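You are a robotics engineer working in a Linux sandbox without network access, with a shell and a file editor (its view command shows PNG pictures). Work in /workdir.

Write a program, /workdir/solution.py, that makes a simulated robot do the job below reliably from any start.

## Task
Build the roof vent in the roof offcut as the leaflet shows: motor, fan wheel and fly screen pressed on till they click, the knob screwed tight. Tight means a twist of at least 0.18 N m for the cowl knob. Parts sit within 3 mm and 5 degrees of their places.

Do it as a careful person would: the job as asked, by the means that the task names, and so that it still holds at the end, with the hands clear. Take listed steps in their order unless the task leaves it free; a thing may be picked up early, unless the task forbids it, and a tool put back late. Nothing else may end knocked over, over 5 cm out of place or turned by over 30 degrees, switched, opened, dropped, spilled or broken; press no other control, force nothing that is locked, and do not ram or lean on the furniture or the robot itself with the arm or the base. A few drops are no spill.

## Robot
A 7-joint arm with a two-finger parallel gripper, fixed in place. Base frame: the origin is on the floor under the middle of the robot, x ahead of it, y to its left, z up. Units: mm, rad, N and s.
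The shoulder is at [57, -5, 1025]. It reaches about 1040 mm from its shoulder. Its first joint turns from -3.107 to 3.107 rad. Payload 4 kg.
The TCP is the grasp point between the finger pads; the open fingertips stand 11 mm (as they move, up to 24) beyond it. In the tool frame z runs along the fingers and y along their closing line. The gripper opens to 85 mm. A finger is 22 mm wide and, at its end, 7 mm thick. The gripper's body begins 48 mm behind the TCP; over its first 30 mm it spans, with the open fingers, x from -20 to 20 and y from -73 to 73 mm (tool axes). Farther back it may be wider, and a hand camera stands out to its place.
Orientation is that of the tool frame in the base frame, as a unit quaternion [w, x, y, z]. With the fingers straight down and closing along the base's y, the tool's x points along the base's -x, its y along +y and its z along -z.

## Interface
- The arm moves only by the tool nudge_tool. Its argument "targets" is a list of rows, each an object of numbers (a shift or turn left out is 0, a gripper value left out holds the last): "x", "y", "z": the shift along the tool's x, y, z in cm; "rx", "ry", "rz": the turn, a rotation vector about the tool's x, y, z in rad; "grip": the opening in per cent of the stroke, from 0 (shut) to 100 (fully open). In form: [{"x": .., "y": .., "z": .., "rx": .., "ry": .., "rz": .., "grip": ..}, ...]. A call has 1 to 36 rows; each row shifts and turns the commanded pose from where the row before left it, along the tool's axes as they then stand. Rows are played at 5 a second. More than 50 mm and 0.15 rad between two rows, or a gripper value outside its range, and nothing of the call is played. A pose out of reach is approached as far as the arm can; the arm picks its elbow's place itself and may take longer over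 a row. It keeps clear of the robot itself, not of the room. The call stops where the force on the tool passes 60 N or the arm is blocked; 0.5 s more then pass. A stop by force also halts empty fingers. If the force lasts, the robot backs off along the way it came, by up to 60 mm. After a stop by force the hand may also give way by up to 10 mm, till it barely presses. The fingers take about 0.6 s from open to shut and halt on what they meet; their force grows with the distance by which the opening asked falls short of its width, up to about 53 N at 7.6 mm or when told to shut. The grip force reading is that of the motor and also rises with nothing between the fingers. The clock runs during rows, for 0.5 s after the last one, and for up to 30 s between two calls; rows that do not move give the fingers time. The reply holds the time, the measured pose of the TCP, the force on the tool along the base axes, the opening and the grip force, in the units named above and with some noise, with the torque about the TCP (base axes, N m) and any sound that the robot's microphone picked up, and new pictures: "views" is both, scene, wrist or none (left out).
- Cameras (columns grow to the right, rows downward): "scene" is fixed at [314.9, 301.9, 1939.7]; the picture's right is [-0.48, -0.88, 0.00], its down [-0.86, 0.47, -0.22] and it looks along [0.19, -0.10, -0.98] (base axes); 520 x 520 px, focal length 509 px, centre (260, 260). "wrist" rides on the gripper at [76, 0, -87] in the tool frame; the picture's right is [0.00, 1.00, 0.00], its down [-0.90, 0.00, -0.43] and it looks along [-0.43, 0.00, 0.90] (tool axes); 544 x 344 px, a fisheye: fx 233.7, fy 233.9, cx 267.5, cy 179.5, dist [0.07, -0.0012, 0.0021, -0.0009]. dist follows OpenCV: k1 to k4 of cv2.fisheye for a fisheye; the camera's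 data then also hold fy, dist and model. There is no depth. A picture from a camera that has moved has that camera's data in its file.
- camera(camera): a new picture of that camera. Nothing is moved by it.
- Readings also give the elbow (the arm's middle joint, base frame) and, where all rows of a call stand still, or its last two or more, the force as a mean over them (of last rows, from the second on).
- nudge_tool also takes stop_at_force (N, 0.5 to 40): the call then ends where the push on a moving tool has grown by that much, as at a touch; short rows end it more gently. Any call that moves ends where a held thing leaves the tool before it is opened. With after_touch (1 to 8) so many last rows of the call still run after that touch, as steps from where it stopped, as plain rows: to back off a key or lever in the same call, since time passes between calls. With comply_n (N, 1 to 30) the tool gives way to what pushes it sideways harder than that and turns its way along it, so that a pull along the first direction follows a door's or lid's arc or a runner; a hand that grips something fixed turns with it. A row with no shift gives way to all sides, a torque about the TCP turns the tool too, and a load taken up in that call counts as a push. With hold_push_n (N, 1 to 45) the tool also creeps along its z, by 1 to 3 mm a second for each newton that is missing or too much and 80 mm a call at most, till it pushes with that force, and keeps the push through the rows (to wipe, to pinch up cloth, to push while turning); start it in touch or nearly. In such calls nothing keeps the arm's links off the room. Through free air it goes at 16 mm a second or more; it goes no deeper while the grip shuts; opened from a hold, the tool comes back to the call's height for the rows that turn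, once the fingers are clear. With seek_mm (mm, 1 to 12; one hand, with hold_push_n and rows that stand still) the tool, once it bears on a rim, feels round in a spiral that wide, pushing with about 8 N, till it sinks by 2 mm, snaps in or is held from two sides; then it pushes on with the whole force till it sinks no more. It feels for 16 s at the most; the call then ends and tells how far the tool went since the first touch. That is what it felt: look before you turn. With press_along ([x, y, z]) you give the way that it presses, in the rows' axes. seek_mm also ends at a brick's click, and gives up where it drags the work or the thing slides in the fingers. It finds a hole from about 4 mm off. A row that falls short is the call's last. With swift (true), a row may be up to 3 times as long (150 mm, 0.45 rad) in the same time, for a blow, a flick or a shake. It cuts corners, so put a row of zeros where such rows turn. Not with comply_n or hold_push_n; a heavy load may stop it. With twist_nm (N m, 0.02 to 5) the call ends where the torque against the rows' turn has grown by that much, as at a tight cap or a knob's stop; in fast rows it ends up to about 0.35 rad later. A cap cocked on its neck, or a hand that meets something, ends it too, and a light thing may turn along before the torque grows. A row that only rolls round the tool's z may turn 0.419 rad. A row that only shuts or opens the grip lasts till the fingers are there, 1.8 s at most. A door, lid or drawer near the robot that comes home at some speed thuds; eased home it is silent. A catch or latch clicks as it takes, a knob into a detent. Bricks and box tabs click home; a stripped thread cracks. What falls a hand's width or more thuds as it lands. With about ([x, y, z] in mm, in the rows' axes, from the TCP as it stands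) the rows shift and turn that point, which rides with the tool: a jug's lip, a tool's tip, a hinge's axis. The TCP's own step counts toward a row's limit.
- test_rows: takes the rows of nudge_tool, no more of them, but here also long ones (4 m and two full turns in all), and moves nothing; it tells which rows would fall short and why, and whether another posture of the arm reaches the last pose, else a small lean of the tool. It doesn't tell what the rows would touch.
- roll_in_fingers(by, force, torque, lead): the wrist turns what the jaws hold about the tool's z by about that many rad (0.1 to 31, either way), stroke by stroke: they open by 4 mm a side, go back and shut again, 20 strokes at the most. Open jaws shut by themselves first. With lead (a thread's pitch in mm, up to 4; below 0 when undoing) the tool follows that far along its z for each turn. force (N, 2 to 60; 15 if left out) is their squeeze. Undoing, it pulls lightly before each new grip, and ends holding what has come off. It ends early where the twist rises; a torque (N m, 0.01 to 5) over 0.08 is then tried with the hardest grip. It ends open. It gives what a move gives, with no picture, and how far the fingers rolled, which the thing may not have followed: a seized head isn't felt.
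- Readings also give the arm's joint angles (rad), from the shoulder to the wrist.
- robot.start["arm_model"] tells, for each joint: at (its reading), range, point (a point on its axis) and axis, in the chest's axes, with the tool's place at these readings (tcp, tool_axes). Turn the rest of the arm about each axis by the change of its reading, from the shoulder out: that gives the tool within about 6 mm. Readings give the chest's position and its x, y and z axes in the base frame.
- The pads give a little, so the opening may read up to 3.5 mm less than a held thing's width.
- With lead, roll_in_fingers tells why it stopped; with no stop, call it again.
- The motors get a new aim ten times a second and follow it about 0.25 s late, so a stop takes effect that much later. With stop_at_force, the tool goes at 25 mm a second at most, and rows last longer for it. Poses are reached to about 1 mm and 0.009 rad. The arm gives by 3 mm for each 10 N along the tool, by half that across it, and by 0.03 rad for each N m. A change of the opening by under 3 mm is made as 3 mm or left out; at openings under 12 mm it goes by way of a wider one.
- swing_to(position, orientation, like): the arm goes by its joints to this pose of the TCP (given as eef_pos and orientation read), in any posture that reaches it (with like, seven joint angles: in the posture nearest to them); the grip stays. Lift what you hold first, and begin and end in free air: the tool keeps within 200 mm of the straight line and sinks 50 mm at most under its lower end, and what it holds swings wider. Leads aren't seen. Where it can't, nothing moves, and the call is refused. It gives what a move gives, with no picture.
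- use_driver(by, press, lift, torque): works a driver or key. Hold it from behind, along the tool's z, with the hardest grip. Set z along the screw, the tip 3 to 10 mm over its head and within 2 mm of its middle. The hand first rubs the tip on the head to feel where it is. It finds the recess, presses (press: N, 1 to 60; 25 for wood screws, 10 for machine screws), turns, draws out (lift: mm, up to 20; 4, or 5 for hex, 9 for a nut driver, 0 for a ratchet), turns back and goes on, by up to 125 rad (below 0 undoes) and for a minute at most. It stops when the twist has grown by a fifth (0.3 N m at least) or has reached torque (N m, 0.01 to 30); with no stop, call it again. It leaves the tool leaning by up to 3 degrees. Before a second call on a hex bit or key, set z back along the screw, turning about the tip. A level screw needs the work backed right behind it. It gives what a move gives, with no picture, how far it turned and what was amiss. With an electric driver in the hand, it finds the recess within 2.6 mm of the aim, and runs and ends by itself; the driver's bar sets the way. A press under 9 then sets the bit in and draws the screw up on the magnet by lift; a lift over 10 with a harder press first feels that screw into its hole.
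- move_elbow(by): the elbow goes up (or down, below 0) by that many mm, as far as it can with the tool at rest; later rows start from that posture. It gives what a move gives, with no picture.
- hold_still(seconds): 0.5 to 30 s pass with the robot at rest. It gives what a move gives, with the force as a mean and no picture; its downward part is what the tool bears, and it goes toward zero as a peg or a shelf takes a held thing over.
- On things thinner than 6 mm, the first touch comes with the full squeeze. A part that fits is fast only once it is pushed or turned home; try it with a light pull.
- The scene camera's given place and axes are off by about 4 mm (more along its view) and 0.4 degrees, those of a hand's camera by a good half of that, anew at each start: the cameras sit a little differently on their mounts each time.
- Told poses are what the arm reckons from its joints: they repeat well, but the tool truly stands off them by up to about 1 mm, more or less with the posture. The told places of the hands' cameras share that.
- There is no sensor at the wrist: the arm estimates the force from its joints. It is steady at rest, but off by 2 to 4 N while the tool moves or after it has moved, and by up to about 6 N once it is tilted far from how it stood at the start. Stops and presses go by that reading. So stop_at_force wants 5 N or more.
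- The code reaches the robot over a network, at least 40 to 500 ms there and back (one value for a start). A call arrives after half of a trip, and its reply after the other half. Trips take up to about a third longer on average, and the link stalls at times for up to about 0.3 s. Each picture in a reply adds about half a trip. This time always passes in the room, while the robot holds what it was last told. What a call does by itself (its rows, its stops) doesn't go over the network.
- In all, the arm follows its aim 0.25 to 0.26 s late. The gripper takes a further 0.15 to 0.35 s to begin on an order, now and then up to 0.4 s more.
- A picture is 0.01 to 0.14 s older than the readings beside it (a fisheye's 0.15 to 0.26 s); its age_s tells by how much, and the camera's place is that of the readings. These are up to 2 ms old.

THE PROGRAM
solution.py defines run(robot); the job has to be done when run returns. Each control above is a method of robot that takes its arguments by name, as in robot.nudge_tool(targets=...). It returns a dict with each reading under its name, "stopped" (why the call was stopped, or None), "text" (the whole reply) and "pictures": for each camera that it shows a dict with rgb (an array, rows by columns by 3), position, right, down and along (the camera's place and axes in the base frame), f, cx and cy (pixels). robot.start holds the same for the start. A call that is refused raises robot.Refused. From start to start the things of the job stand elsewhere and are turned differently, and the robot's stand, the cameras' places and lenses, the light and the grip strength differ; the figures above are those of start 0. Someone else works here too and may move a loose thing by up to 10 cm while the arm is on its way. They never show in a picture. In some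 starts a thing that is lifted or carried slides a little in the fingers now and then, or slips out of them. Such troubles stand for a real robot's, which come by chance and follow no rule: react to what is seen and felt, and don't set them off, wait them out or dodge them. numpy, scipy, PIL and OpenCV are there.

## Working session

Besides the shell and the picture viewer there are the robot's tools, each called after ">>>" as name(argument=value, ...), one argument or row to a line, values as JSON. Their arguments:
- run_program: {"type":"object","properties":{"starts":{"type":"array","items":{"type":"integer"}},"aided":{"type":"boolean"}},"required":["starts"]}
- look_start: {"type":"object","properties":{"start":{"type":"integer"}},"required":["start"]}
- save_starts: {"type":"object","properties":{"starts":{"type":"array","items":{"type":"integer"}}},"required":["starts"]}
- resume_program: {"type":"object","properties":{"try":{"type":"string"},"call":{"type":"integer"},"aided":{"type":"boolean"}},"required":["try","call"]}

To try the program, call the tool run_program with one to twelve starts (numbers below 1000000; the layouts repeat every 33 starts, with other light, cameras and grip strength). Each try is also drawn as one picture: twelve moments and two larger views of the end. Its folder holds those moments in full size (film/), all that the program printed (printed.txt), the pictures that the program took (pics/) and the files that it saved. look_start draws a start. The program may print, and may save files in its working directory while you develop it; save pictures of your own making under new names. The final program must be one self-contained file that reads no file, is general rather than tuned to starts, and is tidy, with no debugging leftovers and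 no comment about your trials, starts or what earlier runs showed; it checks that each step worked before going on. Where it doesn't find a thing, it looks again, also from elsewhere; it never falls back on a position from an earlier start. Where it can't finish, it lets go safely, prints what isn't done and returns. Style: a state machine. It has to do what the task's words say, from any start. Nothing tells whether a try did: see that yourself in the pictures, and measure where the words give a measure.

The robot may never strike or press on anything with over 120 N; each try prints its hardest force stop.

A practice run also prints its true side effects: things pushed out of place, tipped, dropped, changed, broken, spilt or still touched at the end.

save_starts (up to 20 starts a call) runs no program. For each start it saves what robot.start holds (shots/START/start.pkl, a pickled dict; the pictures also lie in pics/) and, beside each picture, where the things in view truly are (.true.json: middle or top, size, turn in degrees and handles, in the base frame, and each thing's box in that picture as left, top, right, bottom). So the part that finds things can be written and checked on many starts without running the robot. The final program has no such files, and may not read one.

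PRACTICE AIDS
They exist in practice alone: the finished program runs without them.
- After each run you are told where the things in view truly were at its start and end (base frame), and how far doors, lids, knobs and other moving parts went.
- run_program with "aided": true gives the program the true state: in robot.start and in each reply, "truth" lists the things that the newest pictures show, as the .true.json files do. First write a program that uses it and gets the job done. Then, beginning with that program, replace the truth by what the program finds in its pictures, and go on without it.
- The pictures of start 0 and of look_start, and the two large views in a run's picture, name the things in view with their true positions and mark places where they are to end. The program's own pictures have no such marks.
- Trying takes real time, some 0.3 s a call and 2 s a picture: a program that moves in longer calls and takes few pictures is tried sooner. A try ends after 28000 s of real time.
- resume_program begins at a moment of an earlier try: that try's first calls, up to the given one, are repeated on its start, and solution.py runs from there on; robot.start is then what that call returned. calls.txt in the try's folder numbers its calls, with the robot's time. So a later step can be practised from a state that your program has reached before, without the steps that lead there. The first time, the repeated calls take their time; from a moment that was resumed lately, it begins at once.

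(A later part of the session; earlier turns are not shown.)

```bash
        return 0.25 * twist ** 2 + ramp(span, self.easy_span - 45, self.easy_span + 8) + ramp(-abs(joints[5]), -0.45, 0)

    def within_reach(self, pose, span=None):
        """The pose, with the fingers leaning outward just as far as the arm needs to get there."""
        axis = heading(self.azimuth(pose) - QUARTER)
        for lean in np.arange(0, 1.2, 0.01):
            leaning = frame(pose[:3, 3], turn(axis * lean) @ pose[:3, :3])
            if self.span(leaning) <= (span or self.easy_span):
                return leaning
        return pose

    def collides(self, points, margin, without=()):
        return any(shape.holds(pose, points, margin).any()
                   for name, (shape, pose) in self.things.items() if name not in without)

    def hand_fits(self, tool, opening, margin, without=()):
        """Whether the hand has room here; the fingers may come closer to things than the rest of it."""
        skin = hand_shape(round(opening)).skin
        fingers = skin[:, 2] > -14
        points = apply(tool, skin)
        return not (points[~fingers, 2].min() < self.level + 8 or self.collides(points[~fingers], margin, without)
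                    or self.collides(points[fingers], margin / 3, without))

    def between(self, a, b, step, angle=0.12):
        """Poses from after `a` to `b`; the tool turns the way round that keeps its last joint in range."""
        turns = []
        for pose in (a, b):
            twist, tilt = twist_and_tilt(pose)
            turns.append(np.r_[self.azimuth(pose) + wrap(twist - self.azimuth(pose)), tilt])
        count = max(1, math.ceil(math.dist(a[:3, 3], b[:3, 3]) / step), math.ceil(math.dist(*turns) / angle))
        return [frame(place, turn(Z * twist) @ turn(tilt) @ DOWN) for place, (twist, *tilt)
                in zip(line(a[:3, 3], b[:3, 3], count + 1)[1:], line(*turns, count + 1)[1:])]

    def route(self, start, goal, skin, without=(), margin=14):
        """A low way for the tool, with the points `skin` fixed to it, that passes over or round things."""
        span = max(self.easy_span, self.span(start), self.span(goal)) + 0.5
        low, best = min(start[2, 3], goal[2, 3]), None
        direct = [start] + self.between(start, goal, 25)
        inward = -heading(self.azimuth(direct[len(direct) // 2]))
        for bow in (0, 60, 130, 200):
            way = [shifted(pose, inward * bow * math.sin(share) + Z * (low - pose[2, 3]))
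                   for pose, share in zip(direct, np.linspace(0, math.pi, len(direct)))]
            lifts = np.array([self.lift_needed(pose, skin, without, margin, span) for pose in way], float)
            lifts[[0, -1]] = np.maximum(lifts[[0, -1]], (start[2, 3] - low, goal[2, 3] - low))
            run = np.cumsum([0] + [apart(a, b) + 4 for a, b in zip(way, way[1:])])
            lifts = (lifts - np.maximum(np.abs(run - run[:, None]) - 32, 0)).max(1)
            cost = lifts.max() + bow / 3
            if best is None or cost < best[0]:
                best = cost, [self.within_reach(shifted(pose, Z * lift), span) for pose, lift in zip(way, lifts)]
            if lifts.max() < abs(start[2, 3] - goal[2, 3]) + 45:
                break
        return best[1] + [goal]

    def lift_needed(self, pose, skin, without, margin, span):
        for lift in range(0, 330, 10):
            points = apply(self.within_reach(shifted(pose, Z * lift), span), skin)
            if points[:, 2].min() > self.level + margin and not self.collides(points, margin, without):
                break
        return lift

    def easiest(self, options, cost, fits):
        """The cheapest option that fits with much room, else with little."""
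        costs = [cost(option) for option in options]
        ranked = [options[i] for i in np.argsort(costs) if costs[i] < math.inf]
        return next((option for margin in (14, 5) for option in ranked if fits(option, margin)), None)

    def target_for(self, part, grasp, targets, rise):
        """Of the target poses the one that suits this grasp best, or None."""
        names = [other.shape.name for other in PARTS[:PARTS.index(part) + 1]] + [OFFCUT.name]

        def fits(target, margin):
            on_offcut = apart(target, self.things[OFFCUT.name][1]) < 20
            return self.hand_fits(target @ grasp, part.hold.opening, margin, names if on_offcut else names[-2:-1])

        return self.easiest(targets, lambda target: self.strain(target @ grasp)
                            + self.strain(shifted(target @ grasp, Z * rise)), fits)

    def transfer(self, part, pose, grasps, targets, rise):
        """A grasp of the part at `pose` and a target to which it can take the part, or None."""
        def cost(grasp):
            tool = pose @ grasp
            return self.strain(tool) + self.strain(shifted(tool, Z * 25)) + 4 * (math.pi - tilt_of(tool))

        def fits(grasp, margin):
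            return self.hand_fits(pose @ grasp, part.hold.opening, margin, [part.shape.name]) \
                and self.target_for(part, grasp, targets, rise) is not None

        grasp = self.easiest(grasps, cost, fits)
        return None if grasp is None else (grasp, self.target_for(part, grasp, targets, rise))

E
cat > src/e_arm.py <<'E'

# ---------------------------------------------------------------- the arm

class Dropped(Exception):
    """The held part has left the fingers."""


class Blocked(Exception):
    """A move did not get where it was sent."""


class Arm:
    """Moves, feels and looks."""

    def __init__(self, robot, planner):
        self.robot, self.planner = robot, planner
        self.mount = np.eye(4)      # where the hand camera truly sits, relative to its told place
        self.held = None            # (shape, its pose in the tool frame)
        self.clicks = 0
        self.note(robot.start)

    def note(self, reply):
        w, x, y, z = reply['orientation']
        self.pose = frame(reply['eef_pos'], Rotation.from_quat([x, y, z, w]).as_matrix())
        self.gap, self.force = reply['finger_gap'], np.array(reply['force'])
        self.elbow = reply['elbow']
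        self.clicks += sum('snap' in text or 'click' in text
                           for text in reply['text'].splitlines() if text.startswith('heard'))
        if self.held and self.gap < 2:
            self.held = None
            raise Dropped
        return reply

    def play(self, rows, **options):
        """Plays rows in as many calls as they need; gives the reason if they were stopped."""
        for first in range(0, len(rows), 36):
            stopped = self.note(self.robot.nudge_tool(targets=rows[first:first + 36], **options))['stopped']
            if stopped:
                return stopped
        return None

    def rows_through(self, poses, step):
        rows, last = [], self.pose
        for goal in poses:
            for pose in self.planner.between(last, goal, step):
                change = inverse(last) @ pose
                rows.append(dict(zip(('x', 'y', 'z', 'rx', 'ry', 'rz'),
                                     map(float, np.r_[change[:3, 3] / 10, turn_of(change[:3, :3])]))))
                last = pose
        return rows

    def error(self, goal):
        """How far the tool is from a pose: the shift plus the turn at a lever of 60 mm."""
        change = inverse(self.pose) @ goal
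        return np.linalg.norm(change[:3, 3]) + 60 * np.linalg.norm(turn_of(change[:3, :3]))

    def go(self, *poses, step=40.0):
        stopped = self.play(self.rows_through(poses, step) + [{'x': 0.0}])
        if stopped or self.error(poses[-1]) > 15:
            raise Blocked(stopped or 'the arm fell short')

    def settle(self, goal, within=0.5):
        for _ in range(4):
            if self.error(goal) < within:
                return
            self.go(goal, step=10)

    def rise(self, by, step=15.0):
        goal = shifted(self.pose, Z * by)
        self.go(self.planner.within_reach(goal, max(self.planner.easy_span + 12, self.planner.span(self.pose))), step=step)

    def travel(self, goal):
        """Goes to a pose in free air, over or round what stands in the way."""
        skin, without = hand_shape(round(self.gap)).skin, ()
        if self.held:
            shape, in_hand = self.held
            skin, without = np.r_[skin, apply(in_hand, shape.skin)], [shape.name]
        self.go(*self.planner.route(self.pose, goal, skin, without), step=36)
        sunk = self.planner.posture(self.pose)[1] - self.elbow[2]
        if sunk > 50:
            self.note(self.robot.move_elbow(by=float(sunk)))

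    def swing(self, goal):
        """Goes to a pose high in free air by the joints, and ends with the elbow up."""
        x, y, z, w = Rotation.from_matrix(goal[:3, :3]).as_quat().tolist()
        self.note(self.robot.swing_to(position=goal[:3, 3].tolist(), orientation=[w, x, y, z],
                                      like=self.planner.posture(goal)[0].tolist()))

    def feel(self, goal, force=6.0, step=2.0):
        """Moves slowly toward a pose; tells whether it met something on the way."""
        return bool(self.play(self.rows_through([goal], step), stop_at_force=force))

    def grip(self, opening):
        self.held = None
        self.play([{'grip': float(np.clip(opening / 0.85, 0, 100))}])

    def look(self, camera='wrist'):
        picture = self.robot.camera(camera=camera)['pictures'][camera]
        if camera == 'scene':
            return View(picture)
        return View(picture, [(hand_shape(round(self.gap)), self.pose)], self.mount)

    def push_till_click(self, limit=52.0):
        """Pushes straight down, harder and harder, till it clicks; then lets up the way it came."""
        clicks, start, bias, sent = self.clicks, self.pose[:3, 3], self.force, np.zeros(3)
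        for _ in range(30):
            push = self.force - bias
            if self.clicks > clicks or push[2] > limit or start[2] - self.pose[2, 3] > 9:
                break
            # The arm creeps sideways under load; that is steered against.
            step = np.clip(0.3 * push - 0.5 * (self.pose[:3, 3] - start), -2, 2) * (1, 1, 0) - 3 * Z
            sent += step
            if self.play(self.rows_through([shifted(self.pose, step)], 10)):
                return
        self.play(self.rows_through([shifted(self.pose, -sent)], 6))

E
cat > src/f_job.py <<'E'

# ---------------------------------------------------------------- the job

State = enum.Enum('State', 'SURVEY CALIBRATE NEXT_PART SEARCH APPROACH GRASP CARRY ALIGN SET_DOWN INSPECT '
                           'PRESS SCREW RECOVER FINISH GIVE_UP DONE')
TRIES_PER_PART = 14
KNOB_TORQUE = 0.3       # N m; the task asks for at least 0.18
KNOB_PITCH = 1.0


class Job:
    """The state machine. Each state is the method of its name, and gives the next state."""

    def __init__(self, robot):
        self.robot = robot
        self.planner = Planner(robot.start)
        self.arm = Arm(robot, self.planner)
        self.things = self.planner.things
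        self.todo, self.part = list(PARTS), None
        self.tries, self.trouble = 0, 'no progress'
        self.spots = []             # places on the bench where a part can be put down in between
        self.centre = np.eye(4)     # the vent's axis in the offcut's frame
        self.grasp_plan = self.target = None
        self.clicks_before = 0

    def run(self):
        state = State.SURVEY
        while state is not State.DONE:
            try:
                state = getattr(self, state.name.lower())()
            except Dropped:
                state = self.again(State.SEARCH, 'it slipped out of the fingers')
            except (Blocked, self.robot.Refused) as error:
                state = State.DONE if state is State.GIVE_UP else self.again(State.RECOVER, str(error))

    def again(self, state, trouble):
        """Counts a setback, and goes on with `state` while there are tries left."""
        self.tries, self.trouble = self.tries + 1, trouble
        print(f'{self.part.shape.name if self.part else "setting up"}: {trouble}')
        return state if self.tries < TRIES_PER_PART else State.GIVE_UP

    # -- where things are

    @property
    def offcut(self):
        return self.things[OFFCUT.name][1]

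    def seat(self, height):
        """The pose on the vent's axis at a height over the bench."""
        return self.offcut @ self.centre @ frame(Z * height)

    def put(self, shape, pose):
        self.things[shape.name] = shape, pose

    def loose_shapes(self):
        return [shape for part in self.todo for shape in (part.shape, part.on_side) if shape]

    def stack_top(self):
        built = [part for part in PARTS if part not in self.todo]
        return max([OFFCUT_TOP] + [part.home + part.shape.skin[:, 2].max() for part in built])

    def lookout(self, azimuth):
        """A high pose near the robot from which the hand camera sees the bench."""
        return frame(self.planner.shoulder + heading(azimuth) * 340 + Z * 190, tool_turn(azimuth, 0.55))

    def find_offcut(self, view):
        levels = self.planner.shoulder[2] - np.arange(55, 340, 40)
        _, pose = max((colour_peaks(view, OFFCUT, level, 1)[0] for level in levels), key=lambda peak: peak[0])
        pose = sight(view, OFFCUT, pose, 8, 0.1, 30).pose
        found = fit([view], OFFCUT, pose, (10, 10, 30, 0, 0, 0.1))
        if found.support > 0.8 and found.count > 60 and colour_fit(view, OFFCUT, found.pose) > 0.45:
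            away = heading(self.planner.azimuth(found.pose)) @ found.pose[:3, 0] > 0
            self.put(OFFCUT, found.pose @ upright(0, 0, 0, 0 if away else math.pi))
            self.planner.level = found.pose[2, 3]

    def find_leaflet(self, view):
        for _, pose in colour_peaks(view, LEAFLET, self.planner.level):
            found = sight(view, LEAFLET, pose, 16, 0.1, 5)
            if found.support > 0.55 and found.count > 30 and apart(found.pose, self.offcut) < 400:
                self.put(LEAFLET, found.pose)
                return

    def candidates(self, view, shape):
        """The likely places of a loose part in a picture, as (score, shape, pose)."""
        found = []
        for score, pose in colour_peaks(view, shape, self.planner.level):
            if score > 0.2 and math.dist(pose[:2, 3], self.planner.shoulder[:2]) < 1050:
                seen = sight(view, shape, pose, 6, 0.3 if shape.period < math.pi else None)
                found.append((score * (0.4 + 0.6 * seen.support), shape, seen.pose))
        return found

    def find_parts(self, views, shapes):
        """Gives each part its best place in the pictures that no likelier thing has taken; tells the scores."""
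        found = sorted((entry for view in views for shape in shapes for entry in self.candidates(view, shape)),
                       key=lambda entry: -entry[0])
        names, scores = {shape.name for shape in shapes}, {}
        for score, shape, pose in found:
            taken = [name for name in self.things if name not in names or name in scores]
            middle = apply(pose @ inverse(shape.rest), Z * 5)
            if shape.name not in scores and not any(
                    math.dist(middle[:2], self.things[name][1][:2, 3]) < 0.8 * self.things[name][0].skin[:, 0].max() + 10
                    for name in taken if name != LEAFLET.name):
                scores[shape.name] = score
                self.put(shape, pose)
        return scores

    def register(self, view):
        """Takes the offcut's place from this picture, so that the arm's small pose errors drop out."""
        view.cover += [(part.shape, self.things[part.shape.name][1]) for part in PARTS if part not in self.todo]
        found = fit([view], OFFCUT, self.offcut, (1, 1, 0, 0, 0, 0.006), widths=(4, 3, 2, 1.5))
        if found.support > 0.6 and found.count > 15:
            self.put(OFFCUT, found.pose)

    # -- states

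    def survey(self):
        """Finds the offcut, the leaflet and the parts, with the arm in one place after another."""
        self.arm.grip(85)
        self.arm.rise(self.planner.shoulder[2] + 200 - self.arm.pose[2, 3], 40)
        scene = View(self.robot.start['pictures']['scene'])
        ahead = self.planner.azimuth(frame(scene.eye + scene.camera[:3, 2] * (scene.eye[2] - self.planner.shoulder[2] + 150)
                                           / -scene.camera[2, 2]))
        views = [scene]
        for side in (-1.0, 1.0, 0.0, -1.5, 1.5):
            self.arm.swing(self.lookout(ahead + side))
            views += [self.arm.look('scene'), self.arm.look()]
            for view in views[-2:] + views[:1]:
                if OFFCUT.name not in self.things:
                    self.find_offcut(view)
                if OFFCUT.name in self.things and LEAFLET.name not in self.things:
                    self.find_leaflet(view)
            if LEAFLET.name in self.things:
                scores = self.find_parts(views, [part.on_side or part.shape for part in PARTS])
                if sum(score > 0.5 for score in scores.values()) == len(PARTS):
                    break
        if LEAFLET.name not in self.things:
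            self.trouble = 'the offcut and the leaflet were not both found'
            return State.GIVE_UP
        return State.CALIBRATE

    def calibrate(self):
        """Measures the offcut and the hand camera's mount from turned views, and the height by a touch."""
        arm, views = self.arm, []
        azimuth = self.planner.azimuth(self.offcut)
        for twist, height in ((-1.7, 170), (-0.5, 130), (0.6, 170), (1.8, 130)):
            arm.travel(self.planner.within_reach(frame(apply(self.offcut, Z * height), tool_turn(azimuth + twist))))
            views.append(arm.look())
            if len(views) == 1:
                self.put(OFFCUT, sight(views[0], OFFCUT, self.offcut, 20, 0.06, 15).pose)
        mount_spread = (2.5, 2.5, 2.5, 0.005, 0.005, 0.005)
        found = fit(views, OFFCUT, self.offcut, (10, 10, 10, 0, 0, 0.05), None, mount_spread, (7, 5, 4, 3, 2, 1.5))
        if found.support < 0.75:
            del self.things[OFFCUT.name]
            return self.again(State.SURVEY, 'the offcut was not seen well')
        tips = apply(found.pose, (-78, 0, OFFCUT_TOP))
        above = frame(tips + Z * (fingertip(0) + 9), tool_turn(azimuth))
        arm.travel(shifted(above, Z * 15))
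        arm.grip(0)
        arm.go(above, step=10)
        touched = arm.feel(shifted(above, -Z * 18))
        error = arm.pose[2, 3] - fingertip(0) - tips[2]
        arm.rise(25)
        if touched and abs(error) < 6:
            for view in views:
                view.camera = view.told
            found = fit(views, OFFCUT, shifted(found.pose, Z * error), (10, 10, 0.1, 0, 0, 0.05), None, mount_spread)
        arm.mount = inverse(views[0].told) @ views[0].camera
        self.put(OFFCUT, found.pose)
        self.planner.level = found.pose[2, 3]
        corners = [self.things[shape.name][1][:2, 3] for shape in (SEAL, BODY, OFFCUT) if shape.name in self.things]
        self.spots = [np.average(corners, 0, weights) for weights in itertools.product((3, 1, 0), repeat=len(corners))
                      if sum(weights)]
        return State.NEXT_PART

    def next_part(self):
        if not self.todo:
            return State.FINISH
        self.part, self.tries, self.clicks_before = self.todo[0], 0, self.arm.clicks
        return State.APPROACH if self.part.shape.name in self.things else State.SEARCH

    def search(self):
        """Looks for the part anew, from high up and from several sides."""
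        name = self.part.shape.name
        azimuth = self.planner.azimuth(self.things.pop(name)[1] if name in self.things else self.offcut)
        shapes = [shape for shape in self.loose_shapes() if shape.name == name]
        self.arm.grip(85)
        views = []
        for side in (0.0, -0.7, 0.7):
            self.arm.travel(self.lookout(azimuth + side))
            views += [self.arm.look(), self.arm.look('scene')]
            if self.find_parts(views, shapes).get(name, 0) > 0.5:
                break
        return State.APPROACH if name in self.things else self.again(State.SEARCH, 'it was not found')

    def plan(self, shape, pose):
        """Chooses the grasp and where the part goes with it: to its seat, or first to a free spot."""
        part, planner = self.part, self.planner
        yaws = np.arange(0, 2 * math.pi, math.pi / 8)
        spots = [spot for spot in [(pose @ inverse(shape.rest))[:2, 3]] + self.spots if not planner.collides(
            apply(upright(*spot, planner.level), np.r_[circle(30, 8), circle(10, 8)]), 12, [shape.name])]
        standing = [upright(*spot, planner.level, yaw) for spot in spots for yaw in yaws]
        if shape is part.shape:
            seats = [self.seat(part.loose) @ upright(0, 0, 0, yaw) for yaw in (yaws[::4] if part.hold.radius else yaws)]
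            return planner.transfer(part, pose, upright_grasps(part), seats, self.hover_height() - part.loose)
        steep = side_grasps(part, (0.6, 0.78, 0.96))
        for first in range(0, len(standing), len(yaws)):
            plan = planner.transfer(part, pose, steep, standing[first:first + len(yaws)], 25)
            if plan:
                return plan
        for first in range(0, len(standing), len(yaws)):
            here = standing[first:first + len(yaws)]
            lying = [spot @ shape.rest for spot in here if planner.transfer(part, spot @ shape.rest, steep[2:], here, 25)]
            plan = planner.transfer(part, pose, side_grasps(part, (0.0, 0.25, -0.25, 0.5, -0.5)), lying, 25)
            if plan:
                return plan
        return None

    def hover_height(self):
        return self.stack_top() + 10

    def goes_to_seat(self):
        return apart(self.target, self.offcut) < 20

    def view_pose(self, shape, pose, tool, above):
        """The tool's pose for a look at a part, with the fingertips that far above its top."""
        top = apply(pose, shape.skin)[:, 2].max()
        return self.planner.within_reach(shifted(tool, Z * (top + above + 24 - tool[2, 3])), self.planner.easy_span + 8)

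    def approach(self):
        """Goes over the part and finds it exactly."""
        shape, pose = self.things[self.part.shape.name]
        middle = (pose @ inverse(shape.rest))[:3, 3]
        self.arm.grip(self.part.hold.opening)
        self.arm.travel(self.view_pose(shape, pose, frame(middle, tool_turn(self.planner.azimuth(pose))), 55))
        view = self.arm.look()
        found = sight(view, shape, pose, 16)
        if found.support < 0.5 or colour_fit(view, shape, found.pose) < 0.3:
            shapes = [other for other in self.loose_shapes() if other.name == shape.name]
            seen = self.find_parts([view], shapes).get(shape.name, 0) > 0.45
            return self.again(State.APPROACH if seen else State.SEARCH, 'it is not where it was')
        self.put(shape, found.pose)
        plan = self.plan(shape, found.pose)
        if plan is None:
            return self.again(State.SEARCH, 'no grasp has room and is in reach')
        self.grasp_plan, self.target = plan
        return State.GRASP

    def grasp(self):
        """Looks once more from close by, goes down round the part, grips it and lifts it."""
        arm, hold = self.arm, self.part.hold
        shape, pose = self.things[self.part.shape.name]
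        tool = pose @ self.grasp_plan
        arm.travel(self.view_pose(shape, pose, tool, 10))
        for closer in (True, False):
            found = sight(arm.look(), shape, pose, 4, 0.05)
            if found.support < 0.45 or apart(found.pose, pose) > 4:
                arm.rise(0 if closer else 40)
                return self.again(State.APPROACH, 'it has been moved')
            pose = found.pose
            tool = pose @ self.grasp_plan
            if closer:
                arm.go(frame(np.r_[tool[:2, 3], min(arm.pose[2, 3], tool[2, 3] + 45)], tool[:3, :3]), step=10)
                if arm.feel(shifted(tool, Z * 1.5), 9, 5) and arm.pose[2, 3] > tool[2, 3] + 4:
                    arm.rise(40)
                    return self.again(State.APPROACH, 'the fingers met something')
        self.put(shape, pose)
        arm.settle(tool, 0.7)
        arm.grip(0)
        if abs(arm.gap - hold.width) > 4:
            arm.grip(hold.opening)
            arm.rise(45)
            return self.again(State.APPROACH, 'the grip missed')
        arm.held = shape, inverse(arm.pose) @ pose
        arm.rise(20, 7)
        return State.CARRY if self.check_hold(arm.look()) else self.again(State.RECOVER, 'it does not sit well in the fingers')

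    def check_hold(self, view):
        """Updates the part's pose in the fingers; tells whether it was seen there."""
        shape, in_hand = self.arm.held
        found = sight_in_hand(view, shape, self.arm.pose, self.arm.pose @ in_hand)
        if found.support > 0.4:
            self.arm.held = shape, inverse(self.arm.pose) @ found.pose
        self.put(shape, self.arm.pose @ self.arm.held[1])
        return found.support > 0.4

    def tool_for(self, pose):
        return pose @ inverse(self.arm.held[1])

    def carry(self):
        rise = self.hover_height() - self.part.loose if self.goes_to_seat() else 15
        self.arm.travel(self.planner.within_reach(self.tool_for(shifted(self.target, Z * rise)), self.planner.easy_span + 15))
        return State.ALIGN if self.goes_to_seat() else State.SET_DOWN

    def align(self):
        """Brings the part just over its seat, looking at both till they stay in line."""
        arm, part = self.arm, self.part
        for step in range(5):
            view = arm.look()
            if not self.check_hold(view):
                return self.again(State.RECOVER, 'it does not sit well in the fingers')
            now = arm.pose @ arm.held[1]
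            view.cover.append((part.shape, now))
            self.register(view)
            yaw = yaw_of(inverse(self.offcut) @ now)
            self.target = self.seat(part.clear + 5) @ upright(0, 0, 0, yaw - wrap(yaw, QUARTER) * bool(part.hold.radius))
            goal = self.tool_for(self.target)
            if step and arm.error(goal) < 1.0:
                break
            arm.go(shifted(goal, Z * max(0, arm.pose[2, 3] - goal[2, 3])), goal, step=10)
            arm.settle(goal)
        arm.settle(goal)
        return State.SET_DOWN

    def set_down(self):
        """Lowers the part by feel till it bears, and lets go."""
        arm, part = self.arm, self.part
        shape, in_hand = arm.held
        if not self.goes_to_seat():
            arm.feel(shifted(self.tool_for(self.target), -Z * 6))
            shape = shape if tilt_of(self.target) > 1 else part.shape
            self.put(shape, self.target)
            arm.grip(part.hold.opening)
            arm.rise(40)
            return State.APPROACH

        def too_high():
            return (arm.pose @ in_hand)[2, 3] - self.planner.level - part.loose

        for force in (6, 9):
            arm.feel(shifted(arm.pose, -Z * (too_high() + 7)), force)
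            if too_high() < 3:
                break
        if too_high() >= 3:
            arm.note(self.robot.nudge_tool(targets=[{'x': 0.0}] * 5, hold_push_n=10, seek_mm=4,
                                           press_along=(-arm.pose[2, :3]).tolist()))
            arm.note(self.robot.nudge_tool(targets=[{'x': 0.0}] * 5, hold_push_n=2,
                                           press_along=(-arm.pose[2, :3]).tolist()))
        if too_high() >= 3:
            arm.rise(part.clear + 8 - part.loose - too_high(), 5)
            return self.again(State.ALIGN, 'it did not go down onto its seat')
        self.put(shape, arm.pose @ in_hand)
        if part.shape is KNOB:
            return State.SCREW
        arm.grip(part.hold.width + 12)
        arm.rise(part.shape.skin[:, 2].max() - part.hold.low + 8)
        return State.PRESS if part.press and arm.clicks == self.clicks_before else State.INSPECT

    def press(self):
        """Pushes the part home with the fingertips."""
        arm, (opening, height) = self.arm, self.part.press
        rotation = arm.pose[:3, :3]
        lower_edge = -rotation[:, 0] * np.clip(rotation[2, 0] * 150, -11, 11)
        bearing = self.seat(self.part.loose + height)[:3, 3]
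        tool = frame(bearing - rotation[:, 2] * fingertip(opening) - lower_edge, rotation)
        arm.grip(opening)
        arm.settle(shifted(tool, Z * (arm.pose[2, 3] - tool[2, 3])), 0.8)
        arm.go(shifted(tool, Z * 6), step=8)
        arm.feel(shifted(tool, -Z * 8))
        if arm.pose[2, 3] - tool[2, 3] < 4 and arm.clicks == self.clicks_before:
            arm.push_till_click()
        arm.rise(self.part.shape.skin[:, 2].max() - height + 10)
        return State.INSPECT

    def inspect(self):
        """Checks from above that the part sits in its place."""
        arm, part = self.arm, self.part
        shape, pose = self.things[part.shape.name]
        home = self.seat(part.home) @ upright(0, 0, 0, yaw_of(inverse(self.offcut) @ pose))
        arm.grip(60)
        arm.travel(self.view_pose(shape, home, frame(home[:3, 3], tool_turn(self.planner.azimuth(home))), 35))
        view = arm.look()
        guess = sight(view, shape, home, 4, 0.1).pose
        found = fit([view], shape, guess, (3, 3, 2, 0.05, 0.05, 0.05 * bool(shape.period)))
        self.put(shape, found.pose)
        view.cover.append((shape, found.pose))
        self.register(view)
        off = inverse(self.seat(part.home)) @ found.pose
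        yaw = abs(wrap(yaw_of(off), QUARTER)) if part.hold.radius else 0
        placed = found.support > 0.45 and math.hypot(*off[:2, 3]) < (1.5 if shape is SEAL else 2.5) \
            and abs(off[2, 3]) < 3 and tilt_of(off) < 0.05 and yaw < 0.03
        if not placed:
            return self.again(State.APPROACH, 'it is not in its place')
        if part.press and arm.clicks == self.clicks_before:
            return self.again(State.PRESS, 'it has not clicked')
        if shape in (BODY, SCREEN):
            self.centre = self.centre @ frame(off[:3, 3] * (1, 1, 0))
        self.todo.remove(part)
        return State.NEXT_PART

    def screw(self):
        """Turns the knob down its stud till the twist is reached."""
        arm, part = self.arm, self.part
        tips = self.seat(part.loose + part.hold.low)[:3, 3]
        tool = frame(tips + Z * fingertip(part.hold.width), tool_turn(self.planner.azimuth(self.offcut)))
        arm.grip(part.hold.width + 9)
        arm.settle(self.planner.within_reach(tool, self.planner.easy_span + 19))
        top, tight = arm.pose[2, 3], False
        for _ in range(4):
            reply = arm.note(self.robot.roll_in_fingers(by=16, force=20, torque=KNOB_TORQUE, lead=KNOB_PITCH))
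            tight = 'twist' in (reply['stopped'] or '')
            if reply['stopped']:
                break
        print('screwed', top - arm.pose[2, 3], tight)
        arm.grip(60)
        arm.rise(30)
        return State.INSPECT

    def recover(self):
        """Frees the hand after a setback: a held part goes back to the bench."""
        return State.GIVE_UP

    def finish(self):
        self.arm.grip(85)
        self.arm.travel(self.lookout(self.planner.azimuth(self.offcut)))
        print('The vent is built.')
        return State.DONE

    def give_up(self):
        print(f'Not done ({self.trouble}): ' + ', '.join(part.shape.name for part in self.todo))
        return State.DONE


def run(robot):
    Job(robot).run()
E
cat > dev/wrap.py <<'E'

# ======================================================================== development wrapper
import pickle as _pk, time as _tm, traceback as _tb
np.set_printoptions(precision=2, suppress=True, linewidth=200)
_SKIP = ('t:', 'eef', 'orient', 'force:', 'wrist_t', 'finger_gap', 'gripper_f', 'joint', 'elbow', 'chest')
_G = dict(n=0, truth={}, job=None, state='', calls=0, t=0)
_run = run

def _td(t):
    t = t['things'] if isinstance(t, dict) else t
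    return {x['name']: x for x in t or []}

class _Robot:
    def __init__(s, r): s._r = r; s.start = r.start; s.Refused = r.Refused
    def __getattr__(s, name):
        f = getattr(s._r, name)
        def call(**kw):
            _G['calls'] += 1
            try: d = f(**kw)
            except s.Refused as e: print('      REFUSED', name, str(e)[:300]); raise
            x = [l[:220] for l in d['text'].split('\n') if l and not l.startswith(_SKIP)]
            _G['t'] = d.get('t', _G['t'])
            if name == 'camera':
                _G['n'] += 1; _G['truth'] = _td(d.get('truth')); j = _G['job']
                p = d['pictures'][kw['camera']]; p = dict(p, rgb=None, png=cv2.imencode('.png', p['rgb'])[1])
                _pk.dump(dict(pic=p, pose=j.arm.pose, gap=j.arm.gap, mount=j.arm.mount, truth=_G['truth'], level=j.planner.level, state=_G['state'],
                              part=j.part.shape.name if j.part else None, held=j.arm.held[1] if j.arm.held else None,
                              things={k: v[1] for k, v in j.things.items()}), open(f"v{_G['n']:03d}.pkl", 'wb'))
                print(f"      [{_G['calls']}] picture v{_G['n']:03d} {kw['camera']}")
            else:
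                o = {k: v for k, v in kw.items() if k not in ('targets', 'position', 'orientation', 'like', 'press_along')}
                r = kw.get('targets', [])
                print(f"      [{_G['calls']}] t{d['t']:.0f} {name[:5]} {len(r) or ''}{' g%.0f' % (r[0]['grip'] * .85) if r and 'grip' in r[0] else ''} {o or ''} p{d['eef_pos']} F{d['force']} gap {d['finger_gap']} q{np.round(d['joint angles'], 1).tolist()}", d['stopped'] or '', x or '')
            return d
        return call

def _cmp(shape, pose):
    t = _G['truth'].get(shape.name)
    c = apply(pose, Z * shape.skin[:, 2].max() / 2)
    s = f"c{c.round(1)} yaw {math.degrees(yaw_of(pose @ inverse(shape.rest))):.1f} tilt {math.degrees(tilt_of(pose)):.1f}"
    return s + (f" | true {t['centre']} yaw {t.get('yaw')} tilt {t.get('tilt')} err {(c - t['centre']).round(1)}" if t else '')

_fit = fit
def fit(views, shape, *a, **k):
    f = _fit(views, shape, *a, **k)
    if _G['state'] not in ('survey', 'search'): print(f"    fit {shape.name} sup {f.support:.2f}/{f.count}", _cmp(shape, f.pose))
    return f

def _state(name):
    f = getattr(Job, name)
    def g(self):
        _G['job'] = self; _G['state'] = name
        print(f"== {name} {self.part.shape.name if self.part else ''} t{_G['t']:.0f} call {_G['calls']}"); t0 = _tm.process_time()
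        r = f(self)
        if name in ('survey', 'search'):
            for sh, p in self.things.values(): print('    thing', sh.name, _cmp(sh, p))
        if name == 'calibrate': print('    mount', self.arm.mount[:3, 3], turn_of(self.arm.mount[:3, :3]) * 1000, 'level', self.planner.level)
        if name == 'approach' and r is State.GRASP:
            for tag, T in (('pick', self.things[self.part.shape.name][1] @ self.grasp_plan), ('put', self.target @ self.grasp_plan)):
                print(f"    plan {tag} {T[:3, 3].round(0)} lean {math.pi - tilt_of(T):.2f} span {self.planner.span(T):.0f} q{self.planner.posture(T)[0].round(1)}")
        print(f"    cpu {_tm.process_time() - t0:.1f}")
        return r
    setattr(Job, name, g)
for _s in State:
    if _s is not State.DONE: _state(_s.name.lower())

def run(robot):
    try: _run(_Robot(robot))
    except Exception: print(_tb.format_exc())
    print('END t', _G['t'], 'calls', _G['calls'], 'pictures', _G['n'])
E
cat > dev/build.sh <<'E'
#!/bin/bash
cd /workdir; cat src/[a-z]_*.py > solution.py; [ "$1" = final ] || cat dev/wrap.py $1 >> solution.py; python3 -c "import solution" && wc -l solution.py
E
chmod +x dev/build.sh; dev/build.sh; cat > /tmp/k.py <<'E'
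exec(open('/workdir/dev/lib.py').read())
exec(open('/workdir/dev/base.py').read().split('class Arm')[0]); exec('from scipy.optimize import least_squares\nclass Kin'+open('/workdir/dev/base.py').read().split('class Kin')[1].split('def azim')[0])
d=pickle.load(open('shots/0/start.pkl','rb')); P=Planner(d); K=Kin(d); print(P.shoulder,P.upper,P.fore,P.hand)
for T in [frame((600,200,950),tool_turn(.3)),frame((600,-200,950),tool_turn(1,.5)),frame((500,200,950),tool_turn(-1.5,-.7)),frame((500,0,950),tool_turn(0,.95))]:
    q=P.posture(T)[0]; p,R=K.fk(q); print(q,p-T[:3,3],turn_of(R.T@T[:3,:3]),P.span(T),P.strain(T))
for q4 in(.035,.1,.2,.3):
    p,R=K.fk([0,1.1,0,q4,0,1.9,0]); print(q4,P.span(frame(p,R)))
E
python3 /tmp/k.py
```

```text
1333 solution.py
[  59.9   -0.1 1024.8] 420.7258489800693 314.46160337949044 309.5005492725336
[ 0.35  0.71  0.    1.14 -0.    1.3  -0.05] [-0.49  1.2   0.05] [-0.  0. -0.] 621.9584936543829 0.000750983663863118
[-0.61  0.71  0.    1.26 -0.53  1.24  1.81] [0.76 0.99 0.18] [-0. -0. -0.] 596.4378944310813 0.4586557204940559
[ 0.    0.53  0.    1.74 -0.81  1.1  -1.04] [0.09 1.22 0.22] [ 0.  0. -0.] 482.20381977195143 0.9280723204377539
[ 0.    0.25  0.    2.62 -0.   -0.68  0.  ] [-0.01  1.34  0.1 ] [-0.  0.  0.] 215.7507510406785 inf
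0.035 735.0605934980732
0.1 734.2705211734539
0.2 731.573123093247
0.3 727.0861836457012
```

>>> run_program(
  starts=[0],
  aided=true,
)

```text
start 0: the program ran to its end; ended at 461 s after 317 calls; force stops 0; side effects: vent screen is still touched; picture: runs/013_start0/film.png
truly, at the start (base frame, mm): square seal middle [538.0, 534.0, 854.0], turned -139.0 degrees; vent body middle [730.0, 446.0, 876.0], turned -4.0 degrees; vent cowl middle [700.0, -50.0, 870.0], turned -90.0 degrees; fan motor middle [500.0, 353.0, 864.0], turned -106.0 degrees; fan wheel middle [492.0, 48.0, 861.0], turned -179.0 degrees; fly screen middle [464.0, -100.0, 886.0], turned 158.0 degrees; cowl knob middle [670.0, -170.0, 859.0], turned 87.0 degrees
truly, at the end (base frame, mm): square seal middle [665.0, 201.0, 894.0], turned 180.0 degrees; vent body middle [665.0, 201.0, 908.0], turned 0.0 degrees; vent cowl middle [700.0, -50.0, 870.0], turned -90.0 degrees; fan wheel middle [665.0, 201.0, 930.0], turned -157.0 degrees; fly screen middle [519.0, -15.0, 890.0], turned 160.0 degrees; cowl knob middle [670.0, -170.0, 859.0], turned 87.0 degrees; roof offcut middle [665.0, 200.0, 870.0], turned -90.0 degrees; vent leaflet middle [897.0, 130.0, 983.0], turned -90.0 degrees
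0.   0.9 -0. ]
    plan put [663. 201. 981.] lean 0.00 span 690 q[ 0.3  0.9  0.   0.7 -0.   1.6 -0.2]
    cpu 0.2
== grasp fly screen t444 call 304
      [305] t447 nudge 6  p[462.9, -99.6, 951.0] F[0.1, -0.4, -1.0] gap 46.0 q[0.3, 0.4, 0.7, 1.8, -0.3, 1.1, 0.3]  
      [306] picture v065 wrist
    fit fly screen sup 0.51/72 c[ 462.9 -100.   881.6] yaw 0.0 tilt 0.0 | true [464.0, -100.0, 886.0] yaw 158.0 tilt 0 err [-1.1 -0.  -4.4]
      [307] t448 nudge 2  p[463.0, -100.7, 945.1] F[-0.3, -0.8, 0.4] gap 46.0 q[0.2, 0.4, 0.7, 1.8, -0.3, 1.1, 0.3]  
      [308] t451 nudge 9 {'stop_at_force': 9} p[463.6, -99.1, 901.8] F[-0.6, -1.5, -1.0] gap 46.0 q[0.2, 0.5, 0.6, 1.8, -0.3, 0.9, 0.3]  
      [309] picture v066 wrist
    fit fly screen sup 0.46/56 c[ 462.7 -100.3  881.6] yaw 0.0 tilt 0.0 | true [464.0, -100.0, 886.0] yaw 158.0 tilt 0 err [-1.3 -0.3 -4.4]
      [310] t452 nudge 2  p[462.6, -101.1, 900.9] F[-1.3, -1.7, -0.7] gap 46.0 q[0.2, 0.5, 0.6, 1.9, -0.3, 0.9, 0.3]  
      [311] t453 nudge 2  p[462.2, -100.1, 900.2] F[-0.8, -1.6, -0.8] gap 46.0 q[0.2, 0.5, 0.6, 1.9, -0.3, 0.9, 0.3]  
      [312] t454 nudge 2  p[463.3, -100.2, 900.2] F[-0.3, -0.8, -1.3] gap 46.0 q[0.2, 0.5, 0.6, 1.8, -0.3, 0.9, 0.3]  
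      [313] t455 nudge 2  p[462.2, -99.6, 900.4] F[-0.4, -0.2, -1.1] gap 46.0 q[0.2, 0.5, 0.6, 1.9, -0.3, 0.9, 0.3]  
      [314] t457 nudge 1 g0  p[463.1, -100.0, 902.6] F[-0.5, 0.7, 4.8] gap 23.7 q[0.2, 0.5, 0.6, 1.9, -0.3, 0.9, 0.3]  ['mean force: [-0.34, 0.26, 2.75]']
      [315] t458 nudge 4  p[462.9, -100.5, 920.0] F[-0.6, -0.4, -2.4] gap 23.7 q[0.2, 0.4, 0.7, 1.8, -0.3, 1.0, 0.3]  
      [316] picture v067 wrist
    fit fly screen sup 0.85/55 c[ 463.8 -100.8  902.5] yaw 0.1 tilt 1.2 | true [465.0, -102.0, 903.0] yaw 159.0 tilt 0 err [-1.2  1.2 -0.5]
    cpu 0.4
== carry fly screen t458 call 316
      [317] t461 nudge 18  p[519.1, -14.7, 923.8] F[-1.8, -0.6, -2.0] gap 5.7 q[0.4, 0.5, 0.6, 1.7, -0.3, 1.1, 0.2] stopped in row 6: the held thing left the tool; the commanded pose is now the measured one ['stopped in row 6: the held thing left the tool; the commanded pose is now the measured one']
fly screen: stopped in row 6: the held thing left the tool; the commanded pose is now the measured one
== recover fly screen t461 call 317
    cpu 0.0
== give_up fly screen t461 call 317
Not done (stopped in row 6: the held thing left the tool; the commanded pose is now the measured one): fly screen, vent cowl, cowl knob
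    cpu 0.0
END t 460.7 calls 317 pictures 67
```

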